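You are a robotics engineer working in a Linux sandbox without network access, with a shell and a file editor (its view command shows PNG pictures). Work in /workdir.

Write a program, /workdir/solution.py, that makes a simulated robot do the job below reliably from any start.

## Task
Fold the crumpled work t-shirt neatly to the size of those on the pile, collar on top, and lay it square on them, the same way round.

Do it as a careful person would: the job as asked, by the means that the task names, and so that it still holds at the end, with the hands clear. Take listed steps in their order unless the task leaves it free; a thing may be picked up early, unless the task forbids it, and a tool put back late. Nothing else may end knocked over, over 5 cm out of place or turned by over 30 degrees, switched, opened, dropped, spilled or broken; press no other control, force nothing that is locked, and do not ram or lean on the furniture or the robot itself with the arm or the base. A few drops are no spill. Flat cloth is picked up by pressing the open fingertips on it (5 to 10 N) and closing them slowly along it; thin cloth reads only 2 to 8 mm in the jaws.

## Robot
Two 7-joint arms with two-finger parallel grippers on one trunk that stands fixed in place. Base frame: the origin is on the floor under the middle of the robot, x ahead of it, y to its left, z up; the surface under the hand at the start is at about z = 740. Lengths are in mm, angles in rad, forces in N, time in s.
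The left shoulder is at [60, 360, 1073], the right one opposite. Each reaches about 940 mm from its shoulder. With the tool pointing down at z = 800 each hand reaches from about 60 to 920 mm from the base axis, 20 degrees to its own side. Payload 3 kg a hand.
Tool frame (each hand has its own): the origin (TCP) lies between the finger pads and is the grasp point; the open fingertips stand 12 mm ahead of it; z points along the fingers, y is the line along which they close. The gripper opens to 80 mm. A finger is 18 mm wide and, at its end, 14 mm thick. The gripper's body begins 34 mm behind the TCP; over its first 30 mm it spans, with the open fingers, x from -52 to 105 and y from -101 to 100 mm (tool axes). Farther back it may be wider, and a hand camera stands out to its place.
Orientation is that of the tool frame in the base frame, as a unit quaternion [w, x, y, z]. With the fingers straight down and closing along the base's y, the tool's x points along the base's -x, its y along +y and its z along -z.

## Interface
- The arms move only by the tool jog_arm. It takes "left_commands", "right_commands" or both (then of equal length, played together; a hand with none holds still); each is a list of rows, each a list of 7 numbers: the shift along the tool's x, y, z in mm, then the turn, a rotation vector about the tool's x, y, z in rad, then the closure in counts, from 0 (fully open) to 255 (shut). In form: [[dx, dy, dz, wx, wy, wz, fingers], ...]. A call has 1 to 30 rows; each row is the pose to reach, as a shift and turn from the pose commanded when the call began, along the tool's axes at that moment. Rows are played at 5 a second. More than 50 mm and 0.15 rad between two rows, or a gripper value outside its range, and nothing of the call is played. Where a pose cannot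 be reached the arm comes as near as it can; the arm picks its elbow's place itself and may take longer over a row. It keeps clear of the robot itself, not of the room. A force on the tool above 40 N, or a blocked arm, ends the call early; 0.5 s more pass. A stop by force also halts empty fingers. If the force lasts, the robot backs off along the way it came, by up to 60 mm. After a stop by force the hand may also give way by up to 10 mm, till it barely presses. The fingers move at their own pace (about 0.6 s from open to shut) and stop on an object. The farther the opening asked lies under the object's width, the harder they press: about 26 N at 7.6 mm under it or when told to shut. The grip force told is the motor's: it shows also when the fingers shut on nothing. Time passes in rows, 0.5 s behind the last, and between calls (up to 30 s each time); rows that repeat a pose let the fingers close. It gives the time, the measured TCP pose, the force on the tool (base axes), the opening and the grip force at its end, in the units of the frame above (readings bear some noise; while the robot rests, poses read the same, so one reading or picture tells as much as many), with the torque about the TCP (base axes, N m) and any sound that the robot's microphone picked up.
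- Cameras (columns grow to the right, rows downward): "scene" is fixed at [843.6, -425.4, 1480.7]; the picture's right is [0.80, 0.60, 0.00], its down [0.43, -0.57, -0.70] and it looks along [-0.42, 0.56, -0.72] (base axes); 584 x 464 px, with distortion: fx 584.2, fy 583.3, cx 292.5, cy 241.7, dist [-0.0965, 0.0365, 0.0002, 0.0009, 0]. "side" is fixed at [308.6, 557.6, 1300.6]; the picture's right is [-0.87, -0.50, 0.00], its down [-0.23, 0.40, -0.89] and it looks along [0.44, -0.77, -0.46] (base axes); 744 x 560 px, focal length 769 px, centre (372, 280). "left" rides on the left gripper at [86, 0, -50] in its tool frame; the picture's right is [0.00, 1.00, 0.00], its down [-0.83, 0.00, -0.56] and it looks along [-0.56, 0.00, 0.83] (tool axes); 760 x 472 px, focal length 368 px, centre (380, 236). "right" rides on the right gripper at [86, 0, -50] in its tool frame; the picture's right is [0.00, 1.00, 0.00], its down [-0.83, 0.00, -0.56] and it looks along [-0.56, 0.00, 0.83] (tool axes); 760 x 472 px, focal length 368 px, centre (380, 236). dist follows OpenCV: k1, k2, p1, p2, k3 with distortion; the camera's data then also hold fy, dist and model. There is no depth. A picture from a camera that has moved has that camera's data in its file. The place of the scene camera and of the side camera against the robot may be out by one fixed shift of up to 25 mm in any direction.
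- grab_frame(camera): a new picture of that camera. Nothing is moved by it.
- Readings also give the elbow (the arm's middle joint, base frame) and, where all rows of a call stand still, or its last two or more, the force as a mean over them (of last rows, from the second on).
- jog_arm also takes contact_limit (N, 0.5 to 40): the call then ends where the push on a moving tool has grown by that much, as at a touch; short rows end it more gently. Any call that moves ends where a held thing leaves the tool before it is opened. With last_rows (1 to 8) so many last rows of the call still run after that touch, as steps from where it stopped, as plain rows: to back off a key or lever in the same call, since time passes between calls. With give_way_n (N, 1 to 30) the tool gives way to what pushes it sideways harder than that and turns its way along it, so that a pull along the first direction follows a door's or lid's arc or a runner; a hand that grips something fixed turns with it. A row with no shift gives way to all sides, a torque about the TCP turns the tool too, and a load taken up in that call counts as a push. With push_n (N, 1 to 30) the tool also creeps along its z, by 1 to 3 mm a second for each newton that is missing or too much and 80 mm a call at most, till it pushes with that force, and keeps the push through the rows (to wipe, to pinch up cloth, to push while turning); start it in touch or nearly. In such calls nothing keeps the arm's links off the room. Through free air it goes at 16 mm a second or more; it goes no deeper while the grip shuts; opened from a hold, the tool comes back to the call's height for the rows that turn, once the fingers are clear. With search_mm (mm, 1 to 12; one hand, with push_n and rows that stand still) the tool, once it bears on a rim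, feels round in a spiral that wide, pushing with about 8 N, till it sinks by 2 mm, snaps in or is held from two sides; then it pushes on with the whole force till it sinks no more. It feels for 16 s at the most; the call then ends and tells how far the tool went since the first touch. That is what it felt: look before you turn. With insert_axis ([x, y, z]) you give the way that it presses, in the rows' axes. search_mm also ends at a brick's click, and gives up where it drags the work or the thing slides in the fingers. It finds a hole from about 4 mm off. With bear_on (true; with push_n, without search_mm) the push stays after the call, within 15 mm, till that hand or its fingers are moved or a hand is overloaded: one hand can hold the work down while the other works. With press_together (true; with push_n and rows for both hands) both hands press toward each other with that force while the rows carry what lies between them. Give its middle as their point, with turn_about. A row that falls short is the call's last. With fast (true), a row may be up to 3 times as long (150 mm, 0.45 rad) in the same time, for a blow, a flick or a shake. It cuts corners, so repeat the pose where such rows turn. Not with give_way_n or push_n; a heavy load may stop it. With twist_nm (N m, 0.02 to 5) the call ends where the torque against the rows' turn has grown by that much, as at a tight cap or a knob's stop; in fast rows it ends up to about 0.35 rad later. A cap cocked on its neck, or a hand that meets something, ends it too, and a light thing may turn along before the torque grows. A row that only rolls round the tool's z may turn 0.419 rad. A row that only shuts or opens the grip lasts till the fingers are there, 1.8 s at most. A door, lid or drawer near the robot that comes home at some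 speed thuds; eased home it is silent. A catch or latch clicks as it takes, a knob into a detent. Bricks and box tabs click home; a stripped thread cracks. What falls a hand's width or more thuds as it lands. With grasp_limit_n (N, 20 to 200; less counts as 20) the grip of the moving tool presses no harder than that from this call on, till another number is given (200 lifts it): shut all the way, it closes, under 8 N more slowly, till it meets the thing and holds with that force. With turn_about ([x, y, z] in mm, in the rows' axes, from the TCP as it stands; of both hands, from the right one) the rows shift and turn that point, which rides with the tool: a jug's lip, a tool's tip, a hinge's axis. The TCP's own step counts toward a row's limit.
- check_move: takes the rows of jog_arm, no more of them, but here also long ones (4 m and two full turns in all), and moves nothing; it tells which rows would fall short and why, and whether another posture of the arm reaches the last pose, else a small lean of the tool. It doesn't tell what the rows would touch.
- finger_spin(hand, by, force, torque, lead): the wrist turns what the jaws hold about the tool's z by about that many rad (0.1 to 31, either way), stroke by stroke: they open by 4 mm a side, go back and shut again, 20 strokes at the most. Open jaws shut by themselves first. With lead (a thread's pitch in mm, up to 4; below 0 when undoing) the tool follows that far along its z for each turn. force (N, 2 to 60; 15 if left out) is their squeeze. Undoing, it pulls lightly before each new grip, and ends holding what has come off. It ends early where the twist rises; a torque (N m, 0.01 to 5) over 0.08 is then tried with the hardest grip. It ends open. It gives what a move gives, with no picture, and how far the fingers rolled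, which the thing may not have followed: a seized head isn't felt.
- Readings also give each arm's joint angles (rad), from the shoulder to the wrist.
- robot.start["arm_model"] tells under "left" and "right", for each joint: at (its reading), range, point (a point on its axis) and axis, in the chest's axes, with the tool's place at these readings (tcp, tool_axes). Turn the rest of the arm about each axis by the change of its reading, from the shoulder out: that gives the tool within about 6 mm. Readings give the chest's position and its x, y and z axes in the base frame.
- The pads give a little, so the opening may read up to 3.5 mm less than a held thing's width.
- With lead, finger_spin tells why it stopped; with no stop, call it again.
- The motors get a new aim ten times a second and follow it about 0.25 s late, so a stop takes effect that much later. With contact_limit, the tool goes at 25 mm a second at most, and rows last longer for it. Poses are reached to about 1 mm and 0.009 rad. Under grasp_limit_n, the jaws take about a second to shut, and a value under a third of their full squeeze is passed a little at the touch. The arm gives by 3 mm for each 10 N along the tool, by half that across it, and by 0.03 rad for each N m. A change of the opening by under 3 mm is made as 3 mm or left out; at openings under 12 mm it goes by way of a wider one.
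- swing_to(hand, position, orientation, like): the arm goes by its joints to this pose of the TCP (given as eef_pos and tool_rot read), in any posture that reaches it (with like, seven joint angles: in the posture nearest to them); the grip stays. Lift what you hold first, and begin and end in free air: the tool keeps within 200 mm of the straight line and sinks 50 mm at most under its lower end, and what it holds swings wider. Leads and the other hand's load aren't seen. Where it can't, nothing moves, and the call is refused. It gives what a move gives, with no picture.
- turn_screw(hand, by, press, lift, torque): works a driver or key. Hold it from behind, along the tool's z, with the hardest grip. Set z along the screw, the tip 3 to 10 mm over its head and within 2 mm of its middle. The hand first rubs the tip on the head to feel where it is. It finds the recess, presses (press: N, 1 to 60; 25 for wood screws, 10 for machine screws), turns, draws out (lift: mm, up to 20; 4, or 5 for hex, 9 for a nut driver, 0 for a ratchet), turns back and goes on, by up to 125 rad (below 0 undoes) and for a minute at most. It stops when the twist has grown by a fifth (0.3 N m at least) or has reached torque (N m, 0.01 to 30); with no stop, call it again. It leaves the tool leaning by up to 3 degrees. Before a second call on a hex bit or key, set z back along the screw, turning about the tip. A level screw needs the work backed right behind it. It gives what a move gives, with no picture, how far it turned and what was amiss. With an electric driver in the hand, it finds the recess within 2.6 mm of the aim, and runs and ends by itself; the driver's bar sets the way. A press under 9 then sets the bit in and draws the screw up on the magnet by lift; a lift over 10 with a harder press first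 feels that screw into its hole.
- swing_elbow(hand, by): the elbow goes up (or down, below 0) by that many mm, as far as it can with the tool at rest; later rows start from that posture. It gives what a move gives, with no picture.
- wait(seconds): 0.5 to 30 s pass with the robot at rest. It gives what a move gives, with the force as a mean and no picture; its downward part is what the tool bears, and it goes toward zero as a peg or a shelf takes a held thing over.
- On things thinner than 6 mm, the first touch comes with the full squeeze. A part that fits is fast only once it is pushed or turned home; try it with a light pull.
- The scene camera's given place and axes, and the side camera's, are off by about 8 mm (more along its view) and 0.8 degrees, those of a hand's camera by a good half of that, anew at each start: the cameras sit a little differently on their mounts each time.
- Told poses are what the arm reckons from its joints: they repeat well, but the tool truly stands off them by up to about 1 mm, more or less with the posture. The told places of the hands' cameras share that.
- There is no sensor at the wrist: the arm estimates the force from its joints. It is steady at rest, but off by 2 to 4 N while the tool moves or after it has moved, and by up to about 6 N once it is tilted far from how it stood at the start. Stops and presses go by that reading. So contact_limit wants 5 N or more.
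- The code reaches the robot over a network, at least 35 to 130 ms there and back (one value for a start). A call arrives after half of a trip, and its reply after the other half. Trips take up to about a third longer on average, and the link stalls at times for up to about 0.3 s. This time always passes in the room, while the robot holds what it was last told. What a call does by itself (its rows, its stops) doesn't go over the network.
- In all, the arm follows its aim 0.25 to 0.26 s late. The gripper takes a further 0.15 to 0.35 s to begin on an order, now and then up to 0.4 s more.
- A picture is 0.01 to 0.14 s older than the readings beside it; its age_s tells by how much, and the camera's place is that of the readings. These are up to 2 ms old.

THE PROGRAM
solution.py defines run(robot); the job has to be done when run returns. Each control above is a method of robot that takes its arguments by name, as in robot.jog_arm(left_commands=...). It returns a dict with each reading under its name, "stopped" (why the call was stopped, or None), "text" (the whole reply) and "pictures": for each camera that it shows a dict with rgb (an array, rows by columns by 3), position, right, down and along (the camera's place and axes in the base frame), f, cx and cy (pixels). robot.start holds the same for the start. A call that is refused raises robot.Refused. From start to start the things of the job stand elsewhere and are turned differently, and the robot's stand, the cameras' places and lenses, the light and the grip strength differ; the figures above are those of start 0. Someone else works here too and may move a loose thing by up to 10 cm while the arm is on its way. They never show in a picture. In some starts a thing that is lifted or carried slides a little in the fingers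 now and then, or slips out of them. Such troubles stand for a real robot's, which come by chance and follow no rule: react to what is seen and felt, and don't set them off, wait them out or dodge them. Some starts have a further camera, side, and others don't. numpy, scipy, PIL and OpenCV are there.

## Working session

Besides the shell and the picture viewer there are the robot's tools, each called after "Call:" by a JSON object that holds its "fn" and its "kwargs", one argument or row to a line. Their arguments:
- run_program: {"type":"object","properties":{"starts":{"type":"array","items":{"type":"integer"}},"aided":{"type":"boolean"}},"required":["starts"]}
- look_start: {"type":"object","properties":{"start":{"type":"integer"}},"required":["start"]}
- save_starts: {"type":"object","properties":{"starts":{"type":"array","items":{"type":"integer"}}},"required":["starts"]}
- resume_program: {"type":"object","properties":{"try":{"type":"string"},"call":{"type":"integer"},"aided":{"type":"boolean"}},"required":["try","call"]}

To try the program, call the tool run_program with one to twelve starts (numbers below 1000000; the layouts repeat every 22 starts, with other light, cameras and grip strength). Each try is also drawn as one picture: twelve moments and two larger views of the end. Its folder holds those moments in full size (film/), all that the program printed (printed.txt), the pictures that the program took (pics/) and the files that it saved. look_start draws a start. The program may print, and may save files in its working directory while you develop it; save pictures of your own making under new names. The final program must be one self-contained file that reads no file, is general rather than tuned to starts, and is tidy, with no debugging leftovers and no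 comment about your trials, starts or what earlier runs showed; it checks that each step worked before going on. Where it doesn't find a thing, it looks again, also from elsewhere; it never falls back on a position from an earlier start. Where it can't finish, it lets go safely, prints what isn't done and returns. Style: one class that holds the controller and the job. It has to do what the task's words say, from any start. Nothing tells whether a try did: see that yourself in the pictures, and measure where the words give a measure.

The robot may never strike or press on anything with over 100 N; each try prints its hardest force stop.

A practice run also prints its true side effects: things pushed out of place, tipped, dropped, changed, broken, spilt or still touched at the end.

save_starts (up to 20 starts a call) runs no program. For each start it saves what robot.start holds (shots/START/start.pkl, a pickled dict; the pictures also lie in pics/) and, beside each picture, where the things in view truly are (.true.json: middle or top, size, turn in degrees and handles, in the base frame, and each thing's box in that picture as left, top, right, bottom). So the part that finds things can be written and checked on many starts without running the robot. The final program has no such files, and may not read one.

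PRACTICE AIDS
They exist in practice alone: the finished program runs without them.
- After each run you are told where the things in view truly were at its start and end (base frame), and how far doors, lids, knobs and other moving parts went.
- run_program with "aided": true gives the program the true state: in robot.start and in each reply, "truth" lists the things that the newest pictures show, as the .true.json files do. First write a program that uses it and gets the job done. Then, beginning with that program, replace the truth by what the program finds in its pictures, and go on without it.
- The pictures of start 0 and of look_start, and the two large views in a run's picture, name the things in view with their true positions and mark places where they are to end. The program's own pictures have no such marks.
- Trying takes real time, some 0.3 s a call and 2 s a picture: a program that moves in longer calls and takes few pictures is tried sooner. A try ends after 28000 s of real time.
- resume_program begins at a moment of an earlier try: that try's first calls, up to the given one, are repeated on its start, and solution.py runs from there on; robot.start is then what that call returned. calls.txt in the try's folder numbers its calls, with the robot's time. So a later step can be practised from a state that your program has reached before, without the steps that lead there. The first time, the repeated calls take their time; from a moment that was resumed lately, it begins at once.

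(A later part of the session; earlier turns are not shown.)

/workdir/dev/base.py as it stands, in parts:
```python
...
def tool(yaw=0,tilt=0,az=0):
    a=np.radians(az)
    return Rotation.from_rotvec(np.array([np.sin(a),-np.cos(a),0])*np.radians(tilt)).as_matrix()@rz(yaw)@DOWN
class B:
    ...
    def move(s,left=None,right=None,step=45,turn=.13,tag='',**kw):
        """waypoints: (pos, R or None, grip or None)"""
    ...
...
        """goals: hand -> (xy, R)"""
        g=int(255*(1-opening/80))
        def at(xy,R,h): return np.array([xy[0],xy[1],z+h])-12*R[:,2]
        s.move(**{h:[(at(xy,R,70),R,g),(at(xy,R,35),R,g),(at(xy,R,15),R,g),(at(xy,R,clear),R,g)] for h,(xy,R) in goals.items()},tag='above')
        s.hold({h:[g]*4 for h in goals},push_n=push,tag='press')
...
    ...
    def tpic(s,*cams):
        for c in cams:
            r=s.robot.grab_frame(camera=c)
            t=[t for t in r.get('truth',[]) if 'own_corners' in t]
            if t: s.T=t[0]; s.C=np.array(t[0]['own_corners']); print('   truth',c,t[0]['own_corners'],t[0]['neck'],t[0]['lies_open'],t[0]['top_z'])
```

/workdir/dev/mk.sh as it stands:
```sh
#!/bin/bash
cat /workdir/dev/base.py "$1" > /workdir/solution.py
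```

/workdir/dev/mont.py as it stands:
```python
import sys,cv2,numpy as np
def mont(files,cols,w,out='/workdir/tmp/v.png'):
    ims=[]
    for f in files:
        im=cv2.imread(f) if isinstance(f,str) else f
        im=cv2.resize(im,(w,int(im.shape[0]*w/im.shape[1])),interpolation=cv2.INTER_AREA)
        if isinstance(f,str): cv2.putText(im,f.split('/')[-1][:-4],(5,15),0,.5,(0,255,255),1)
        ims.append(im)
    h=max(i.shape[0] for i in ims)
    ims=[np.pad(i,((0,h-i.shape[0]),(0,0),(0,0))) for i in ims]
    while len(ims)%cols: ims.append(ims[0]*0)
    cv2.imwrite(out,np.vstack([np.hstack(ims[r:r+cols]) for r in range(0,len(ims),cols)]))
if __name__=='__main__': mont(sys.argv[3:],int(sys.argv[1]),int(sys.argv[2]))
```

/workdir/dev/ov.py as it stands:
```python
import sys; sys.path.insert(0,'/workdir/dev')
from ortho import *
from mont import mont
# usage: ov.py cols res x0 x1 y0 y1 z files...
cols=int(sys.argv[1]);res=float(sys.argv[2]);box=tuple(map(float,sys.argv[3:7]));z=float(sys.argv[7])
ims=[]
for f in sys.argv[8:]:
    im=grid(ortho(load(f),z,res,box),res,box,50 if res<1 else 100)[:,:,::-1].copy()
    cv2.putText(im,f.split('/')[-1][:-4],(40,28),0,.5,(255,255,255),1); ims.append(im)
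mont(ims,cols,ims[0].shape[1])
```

View /workdir/tmp/v.png

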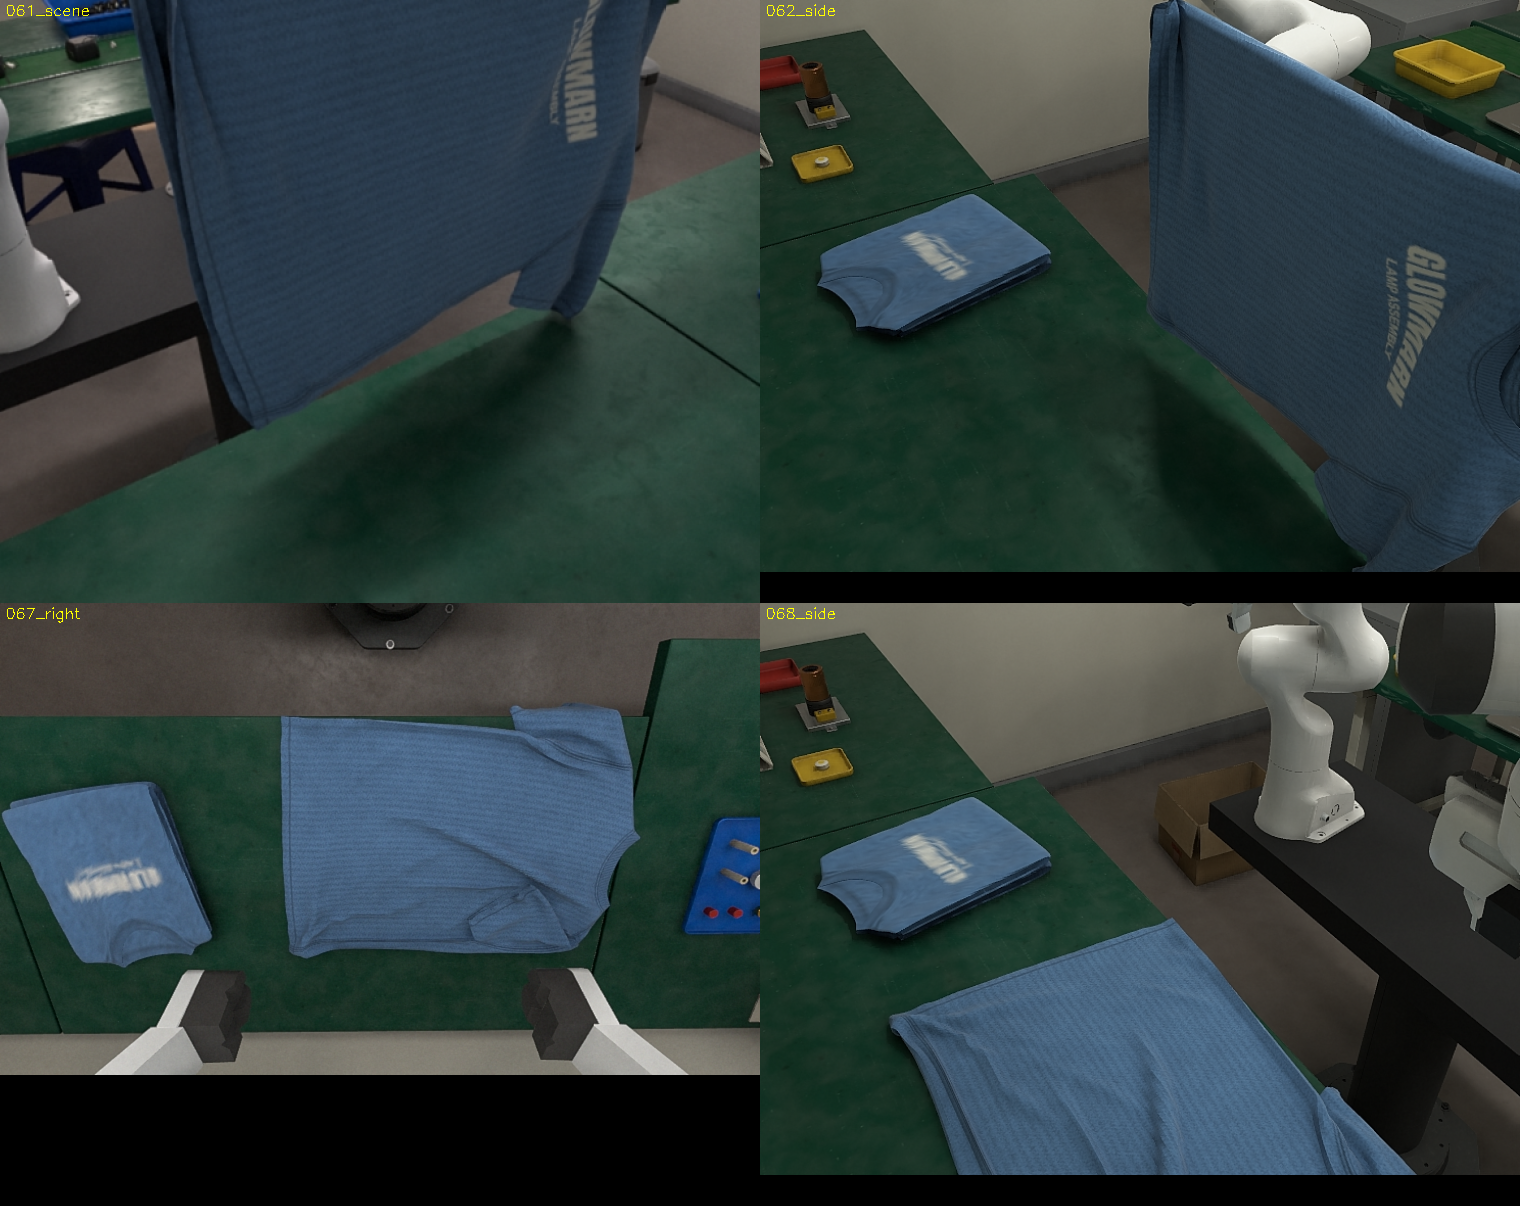

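```bash
cd /workdir; python3 dev/ov.py 1 0.7 380 960 -320 520 742 runs/012_start1/pics/067_right.png; tail -2 runs/012_start1/calls.txt
```

```text
47 102.5 s grab_frame
48 102.6 s grab_frame
```

View /workdir/tmp/v.png

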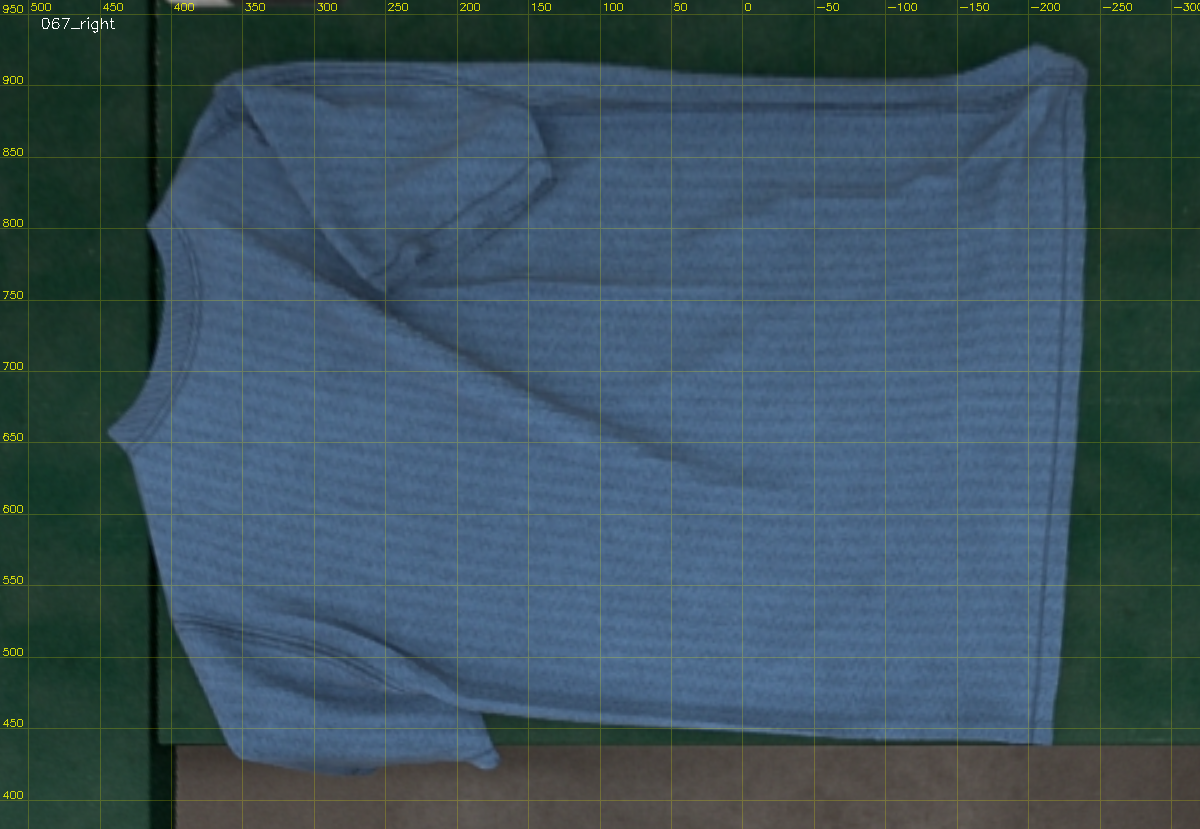

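```bash
cd /workdir; cat > dev/e10.py <<'E'
def run(robot):
    b=B(robot)
    b.move(left=([580,390,950],tool(-90),140),right=([540,-200,950],tool(90),140),tag='pre')
    b.pinch({'left':((582,393),tool(-90)),'right':((540,-200),tool(90))},opening=36,n=2)
    b.move(left=[([620,393,900],),([640,393,1100],),([520,393,1300],)],right=[([600,-195,900],),([640,-197,1100],),([520,-197,1300],)],tag='lift')
    b.tpic('scene','side')
    b.move(left=[([400,393,1250],),([400,393,1150],),([860,393,800],tool(-90,20,0)),([900,393,772],)],right=[([400,-197,1250],),([400,-197,1150],),([860,-197,800],tool(90,20,0)),([900,-197,772],)],tag='lay')
    b.move(left=[(None,None,150),([880,393,850],),([500,400,1200],tool(-45,0),0)],right=[(None,None,150),([880,-197,850],),([500,-50,1330],tool(0,-15),0)],tag='off')
    b.tpic('right','side')
E
dev/mk.sh dev/e10.py
```

```text
(no output)
```

Call:
{"fn": "resume_program", "kwargs": {
  "try": "012_start1",
  "call": 48,
  "aided": true
}}

```text
start 1: the program ran to its end; ended at 130 s after 11 calls; force stops 0; side effects: none; picture: runs/013_start1/film.png
truly, at the start (base frame, mm): blue work t-shirt middle [597.0, -1.0, 752.0], its own corners (two of the hem, then the upper outer ends) [[538.0, -256.0, 741.0], [691.0, -136.0, 742.0], [669.0, 151.0, 744.0], [567.0, -210.0, 741.0]], the middle of its top edge [706.0, 130.0, 742.0], 33% lying open
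truly, at the end (base frame, mm): blue work t-shirt middle [685.0, 147.0, 748.0], its own corners (two of the hem, then the upper outer ends) [[563.0, -179.0, 742.0], [776.0, -194.0, 744.0], [689.0, 320.0, 766.0], [424.0, 310.0, 746.0]], the middle of its top edge [785.0, 424.0, 742.0], 73% lying open
[106.7 real 2] pre stop=None l:[580.0, 390.2, 950.9] F[-0.1, 0.1, -0.2] w35.9 r:[540.5, -201.2, 950.6] F[0.4, 0.4, 1.0] w36.0
[108.4 real 5] above stop=None l:[582.9, 393.4, 759.7] F[-0.1, 0.2, -1.2] w35.9 r:[539.7, -200.3, 759.8] F[-1.0, 0.2, 2.1] w36.0
[109.8 real 11] press stop=None l:[582.7, 393.4, 754.6] F[-2.0, -1.0, 6.5] w35.9 r:[539.9, -200.3, 755.4] F[-1.0, 0.2, 3.6] w36.0
[115.9 real 40] close stop=None l:[582.9, 393.8, 754.5] F[-1.2, 0.6, 7.4] w2.5 r:[540.3, -199.9, 755.0] F[-1.5, 0.7, 7.0] w2.3
[119.5 real 78] lift stop=None l:[519.5, 394.8, 1296.8] F[0.9, 0.1, -2.6] w2.3 r:[521.5, -195.7, 1297.2] F[0.6, 1.0, -0.8] w2.3
   truth scene [[534.0, -175.0, 937.0], [515.0, -192.0, 1158.0], [460.0, 341.0, 1070.0], [575.0, 290.0, 815.0]] [515.0, 420.0, 1156.0] 0.18 1297.0
   truth side [[532.0, -175.0, 937.0], [514.0, -192.0, 1158.0], [462.0, 340.0, 1070.0], [574.0, 288.0, 815.0]] [516.0, 421.0, 1156.0] 0.17 1297.0
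[125.2 real 141] lay stop=None l:[899.8, 390.5, 771.8] F[-1.7, 0.8, -1.7] w2.7 r:[898.8, -195.6, 772.0] F[-0.7, 1.0, 0.5] w2.3
[129.5 real 155] off stop=None l:[500.4, 399.6, 1200.7] F[-0.2, 1.1, -1.9] w80.0 r:[499.6, -50.7, 1328.9] F[-0.5, -0.3, 1.5] w80.0
   truth right [[563.0, -179.0, 742.0], [776.0, -194.0, 744.0], [689.0, 320.0, 766.0], [424.0, 310.0, 746.0]] [785.0, 424.0, 742.0] 0.73 774.0
   truth side [[563.0, -179.0, 742.0], [776.0, -194.0, 744.0], [689.0, 320.0, 766.0], [424.0, 310.0, 746.0]] [785.0, 424.0, 742.0] 0.73 774.0
```

```bash
cd /workdir; d=$(ls -d runs/* | sort -V | tail -1); python3 dev/ov.py 1 0.8 380 960 -420 520 742 $(ls $d/pics/*right.png | tail -1); cp tmp/v.png tmp/o.png; python3 dev/mont.py 2 760 $(ls $d/pics/*.png | tail -4 | grep -v right) tmp/o.png; tail -1 $d/calls.txt
```

```text
59 129.7 s grab_frame
```

View /workdir/tmp/v.png

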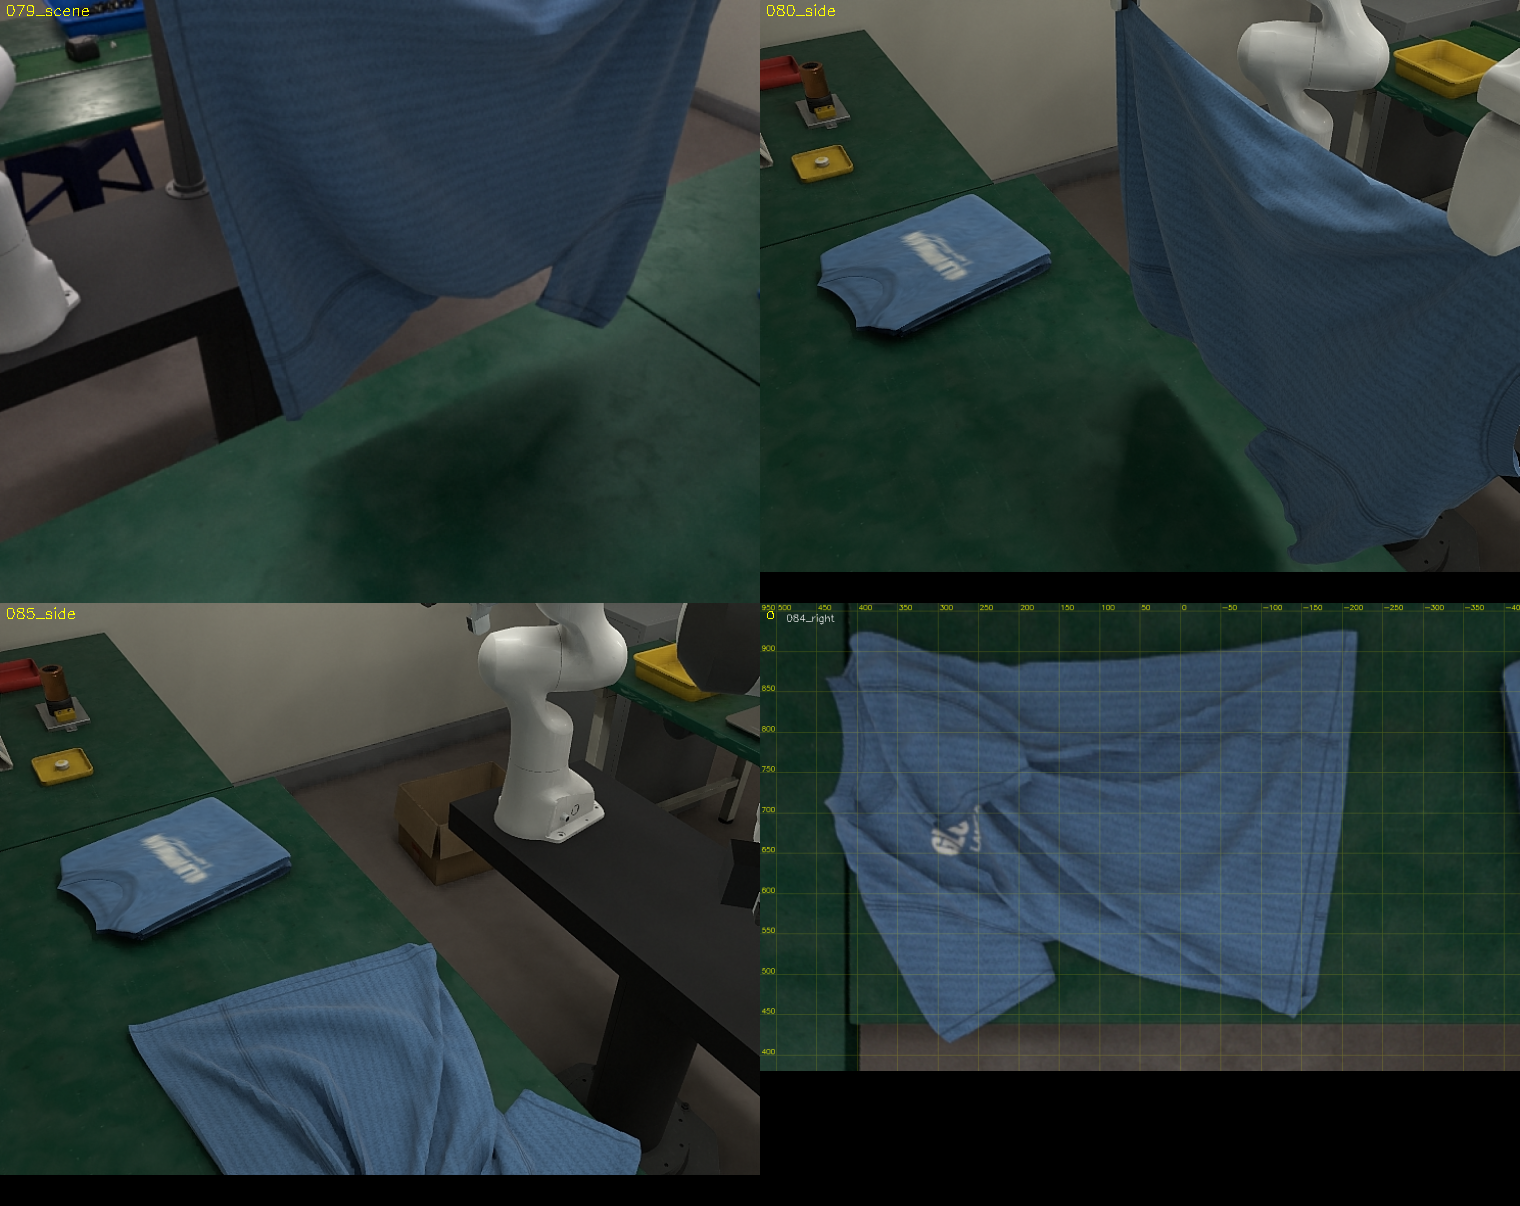

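```bash
cd /workdir; ls; ls dev runs; cat dev/base.py; cat dev/e10.py; cat dev/ortho.py dev/ov.py dev/mont.py dev/last.sh dev/mk.sh
```

```text
dev
pics
runs
shots
solution.py
start0
tmp
dev:
base.py
e1.py
e10.py
e2.py
e3.py
e4.py
e5.py
e6.py
e7.py
e8.py
e9.py
kin.py
last.sh
mk.sh
mont.py
ortho.py
ov.py

runs:
003_start1
004_start1
005_start1
006_start1
007_start1
008_start1
009_start1
010_start1
011_start1
012_start1
013_start1
import time, json, pickle
import numpy as np, cv2
from scipy.spatial.transform import Rotation, Slerp
DOWN=np.diag([-1.,1,-1])
HANDS=('left','right')
def rz(d): return Rotation.from_euler('z',d,degrees=True).as_matrix()
def tool(yaw=0,tilt=0,az=0):
    a=np.radians(az)
    return Rotation.from_rotvec(np.array([np.sin(a),-np.cos(a),0])*np.radians(tilt)).as_matrix()@rz(yaw)@DOWN
class B:
    def __init__(s,robot):
        s.robot=robot; s.r=robot.start; s.t0=time.time(); s.n=0
        s.grip={h:(255 if s.r[h+'_grip_width']<15 else int(round(255*(1-s.r[h+'_grip_width']/80)))) for h in HANDS}
    def pos(s,h): return np.array(s.r[h+'_eef_pos'],float)
    def rot(s,h):
        w,x,y,z=s.r[h+'_tool_rot']; return Rotation.from_quat([x,y,z,w]).as_matrix()
    def show(s,tag=''):
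        r=s.r
        print(f"[{r['clock']:.1f} real {time.time()-s.t0:.0f}] {tag} stop={r['stopped']}",*[f"{h[0]}:{r[h+'_eef_pos']} F{r[h+'_ft_force']} w{r[h+'_grip_width']}" for h in HANDS],flush=True)
    def play(s,tracks,tag='',**kw):
        n=len(next(iter(tracks.values())))
        for k in range(0,n,30):
            cmd={}
            for h,tr in tracks.items():
                p0,R0=s.pos(h),s.rot(h)
                cmd[h+'_commands']=[[*map(float,R0.T@(p-p0)),*map(float,Rotation.from_matrix(R0.T@R).as_rotvec()),int(g)] for p,R,g in tr[k:k+30]]
                s.grip[h]=tr[k:k+30][-1][2]
            s.r=s.robot.jog_arm(**cmd,**kw)
            s.show(tag)
            if s.r['stopped']: print(s.r['text']); break
        return s.r
    def move(s,left=None,right=None,step=45,turn=.13,tag='',**kw):
        """waypoints: (pos, R or None, grip or None)"""
        goals={h:(w if isinstance(w,list) else [w]) for h,w in (('left',left),('right',right)) if w is not None}
        cur={h:(s.pos(h),s.rot(h),s.grip[h]) for h in goals}
        tracks={h:[] for h in goals}
        for i in range(len(next(iter(goals.values())))):
            nxt={}
            n=1
            for h in goals:
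                w=list(goals[h][i])+[None,None]
                nxt[h]=(cur[h][0] if w[0] is None else np.array(w[0],float),cur[h][1] if w[1] is None else w[1],cur[h][2] if w[2] is None else w[2])
                n=max(n,int(np.ceil(np.linalg.norm(nxt[h][0]-cur[h][0])/step)),int(np.ceil(Rotation.from_matrix(cur[h][1].T@nxt[h][1]).magnitude()/turn)))
            for h in goals:
                a,b=cur[h],nxt[h]; rv=Rotation.from_matrix(a[1].T@b[1]).as_rotvec()
                for k in range(1,n+1):
                    t=k/n
                    tracks[h].append((a[0]+t*(b[0]-a[0]),a[1]@Rotation.from_rotvec(t*rv).as_matrix(),round(a[2]+t*(b[2]-a[2]))))
            cur=nxt
        return s.play(tracks,tag,**kw)
    def hold(s,grips,tag='',**kw):
        cmd={h+'_commands':[[0,0,0,0,0,0,int(g)] for g in gs] for h,gs in grips.items()}
        for h,gs in grips.items(): s.grip[h]=int(gs[-1])
        s.r=s.robot.jog_arm(**cmd,**kw); s.show(tag); return s.r
    def pic(s,*cams):
        out=[]
        for c in cams:
            t=time.time(); r=s.robot.grab_frame(camera=c); out.append(r['pictures'][c])
        return out
    def truth(s):
        for t in s.r.get('truth',[]): print('   ',t)
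    def pinch(s,goals,opening=40,push=7,z=742,n=5,clear=6):
        """goals: hand -> (xy, R)"""
        g=int(255*(1-opening/80))
        def at(xy,R,h): return np.array([xy[0],xy[1],z+h])-12*R[:,2]
        s.move(**{h:[(at(xy,R,70),R,g),(at(xy,R,35),R,g),(at(xy,R,15),R,g),(at(xy,R,clear),R,g)] for h,(xy,R) in goals.items()},tag='above')
        s.hold({h:[g]*4 for h in goals},push_n=push,tag='press')
        s.hold({h:list(np.linspace(g,255,n))+[255]*2 for h in goals},push_n=push,tag='close')
    def over(s,h='right',p=None):
        p=p or ([480,-60,1350] if h=='right' else [480,200,1350])
        s.move(**{h:(p,tool(0,-15))},tag='over',step=48); return s.pic(h)[0]
    def own(s):
        t=[t for t in s.r.get('truth',[]) if 'own_corners' in t]
        return np.array(t[0]['own_corners']) if t else None
    def tpic(s,*cams):
        for c in cams:
            r=s.robot.grab_frame(camera=c)
            t=[t for t in r.get('truth',[]) if 'own_corners' in t]
            if t: s.T=t[0]; s.C=np.array(t[0]['own_corners']); print('   truth',c,t[0]['own_corners'],t[0]['neck'],t[0]['lies_open'],t[0]['top_z'])
def run(robot):
    b=B(robot)
    b.move(left=([580,390,950],tool(-90),140),right=([540,-200,950],tool(90),140),tag='pre')
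    b.pinch({'left':((582,393),tool(-90)),'right':((540,-200),tool(90))},opening=36,n=2)
    b.move(left=[([620,393,900],),([640,393,1100],),([520,393,1300],)],right=[([600,-195,900],),([640,-197,1100],),([520,-197,1300],)],tag='lift')
    b.tpic('scene','side')
    b.move(left=[([400,393,1250],),([400,393,1150],),([860,393,800],tool(-90,20,0)),([900,393,772],)],right=[([400,-197,1250],),([400,-197,1150],),([860,-197,800],tool(90,20,0)),([900,-197,772],)],tag='lay')
    b.move(left=[(None,None,150),([880,393,850],),([500,400,1200],tool(-45,0),0)],right=[(None,None,150),([880,-197,850],),([500,-50,1330],tool(0,-15),0)],tag='off')
    b.tpic('right','side')
import cv2,numpy as np,json,pickle
X0,X1,Y0,Y1=200,1350,-900,900
def load(png):
    c=json.load(open(png[:-4]+'.json')); c={k:(np.array(v) if isinstance(v,list) else v) for k,v in c.items()}
    c['rgb']=cv2.imread(png)[:,:,::-1]; return c
def project(c,P):
    d=P-c['position']; z=d@c['along']; x=d@c['right']/z; y=d@c['down']/z
    ok=z>10
    if 'dist' in c:
        k1,k2,p1,p2,k3=c['dist']; r=x*x+y*y; s=1+k1*r+k2*r*r+k3*r**3
        ok&=r<1
        x,y=x*s+2*p1*x*y+p2*(r+2*x*x),y*s+p1*(r+2*y*y)+2*p2*x*y
    return np.where(ok,c['f']*x+c['cx'],-99),np.where(ok,c.get('fy',c['f'])*y+c['cy'],-99)
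def ortho(c,z=742,res=2,box=(X0,X1,Y0,Y1)):
    xs=np.arange(box[1],box[0],-res); ys=np.arange(box[3],box[2],-res)
    P=np.stack(list(np.meshgrid(xs,ys,indexing='ij'))+[np.full((len(xs),len(ys)),z)],-1).astype(float)
    u,v=project(c,P)
    return cv2.remap(np.ascontiguousarray(c['rgb']),(u-.5).astype('f4'),(v-.5).astype('f4'),cv2.INTER_LINEAR)
def grid(im,res=2,box=(X0,X1,Y0,Y1),step=100):
    im=im.copy(); o=im.copy()
    for x in range(int(np.ceil(box[0]/step))*step,int(box[1]),step):
        r=int((box[1]-x)/res); cv2.line(o,(0,r),(im.shape[1],r),(255,255,0),1); cv2.putText(im,str(x),(2,r-2),0,.35,(255,255,0))
    for y in range(int(np.ceil(box[2]/step))*step,int(box[3]),step):
        r=int((box[3]-y)/res); cv2.line(o,(r,0),(r,im.shape[0]),(255,255,0),1); cv2.putText(im,str(y),(r+2,10),0,.35,(255,255,0))
    return cv2.addWeighted(im,.8,o,.2,0)
import sys; sys.path.insert(0,'/workdir/dev')
from ortho import *
from mont import mont
# usage: ov.py cols res x0 x1 y0 y1 z files...
cols=int(sys.argv[1]);res=float(sys.argv[2]);box=tuple(map(float,sys.argv[3:7]));z=float(sys.argv[7])
ims=[]
for f in sys.argv[8:]:
    im=grid(ortho(load(f),z,res,box),res,box,50 if res<1 else 100)[:,:,::-1].copy()
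    cv2.putText(im,f.split('/')[-1][:-4],(40,28),0,.5,(255,255,255),1); ims.append(im)
mont(ims,cols,ims[0].shape[1])
import sys,cv2,numpy as np
def mont(files,cols,w,out='/workdir/tmp/v.png'):
    ims=[]
    for f in files:
        im=cv2.imread(f) if isinstance(f,str) else f
        im=cv2.resize(im,(w,int(im.shape[0]*w/im.shape[1])),interpolation=cv2.INTER_AREA)
        if isinstance(f,str): cv2.putText(im,f.split('/')[-1][:-4],(5,15),0,.5,(0,255,255),1)
        ims.append(im)
    h=max(i.shape[0] for i in ims)
    ims=[np.pad(i,((0,h-i.shape[0]),(0,0),(0,0))) for i in ims]
    while len(ims)%cols: ims.append(ims[0]*0)
    cv2.imwrite(out,np.vstack([np.hstack(ims[r:r+cols]) for r in range(0,len(ims),cols)]))
if __name__=='__main__': mont(sys.argv[3:],int(sys.argv[1]),int(sys.argv[2]))
#!/bin/bash
# last.sh cols width [sed range] : montage of the newest run's pictures
d=$(ls -d /workdir/runs/* | sort -V | tail -1)
python3 /workdir/dev/mont.py $1 $2 $(ls $d/pics/*.png | grep -v /000_ | sed -n "${3:-1,\$p}")
ls $d/pics | grep png | tr '\n' ' '
#!/bin/bash
cat /workdir/dev/base.py "$1" > /workdir/solution.py
```

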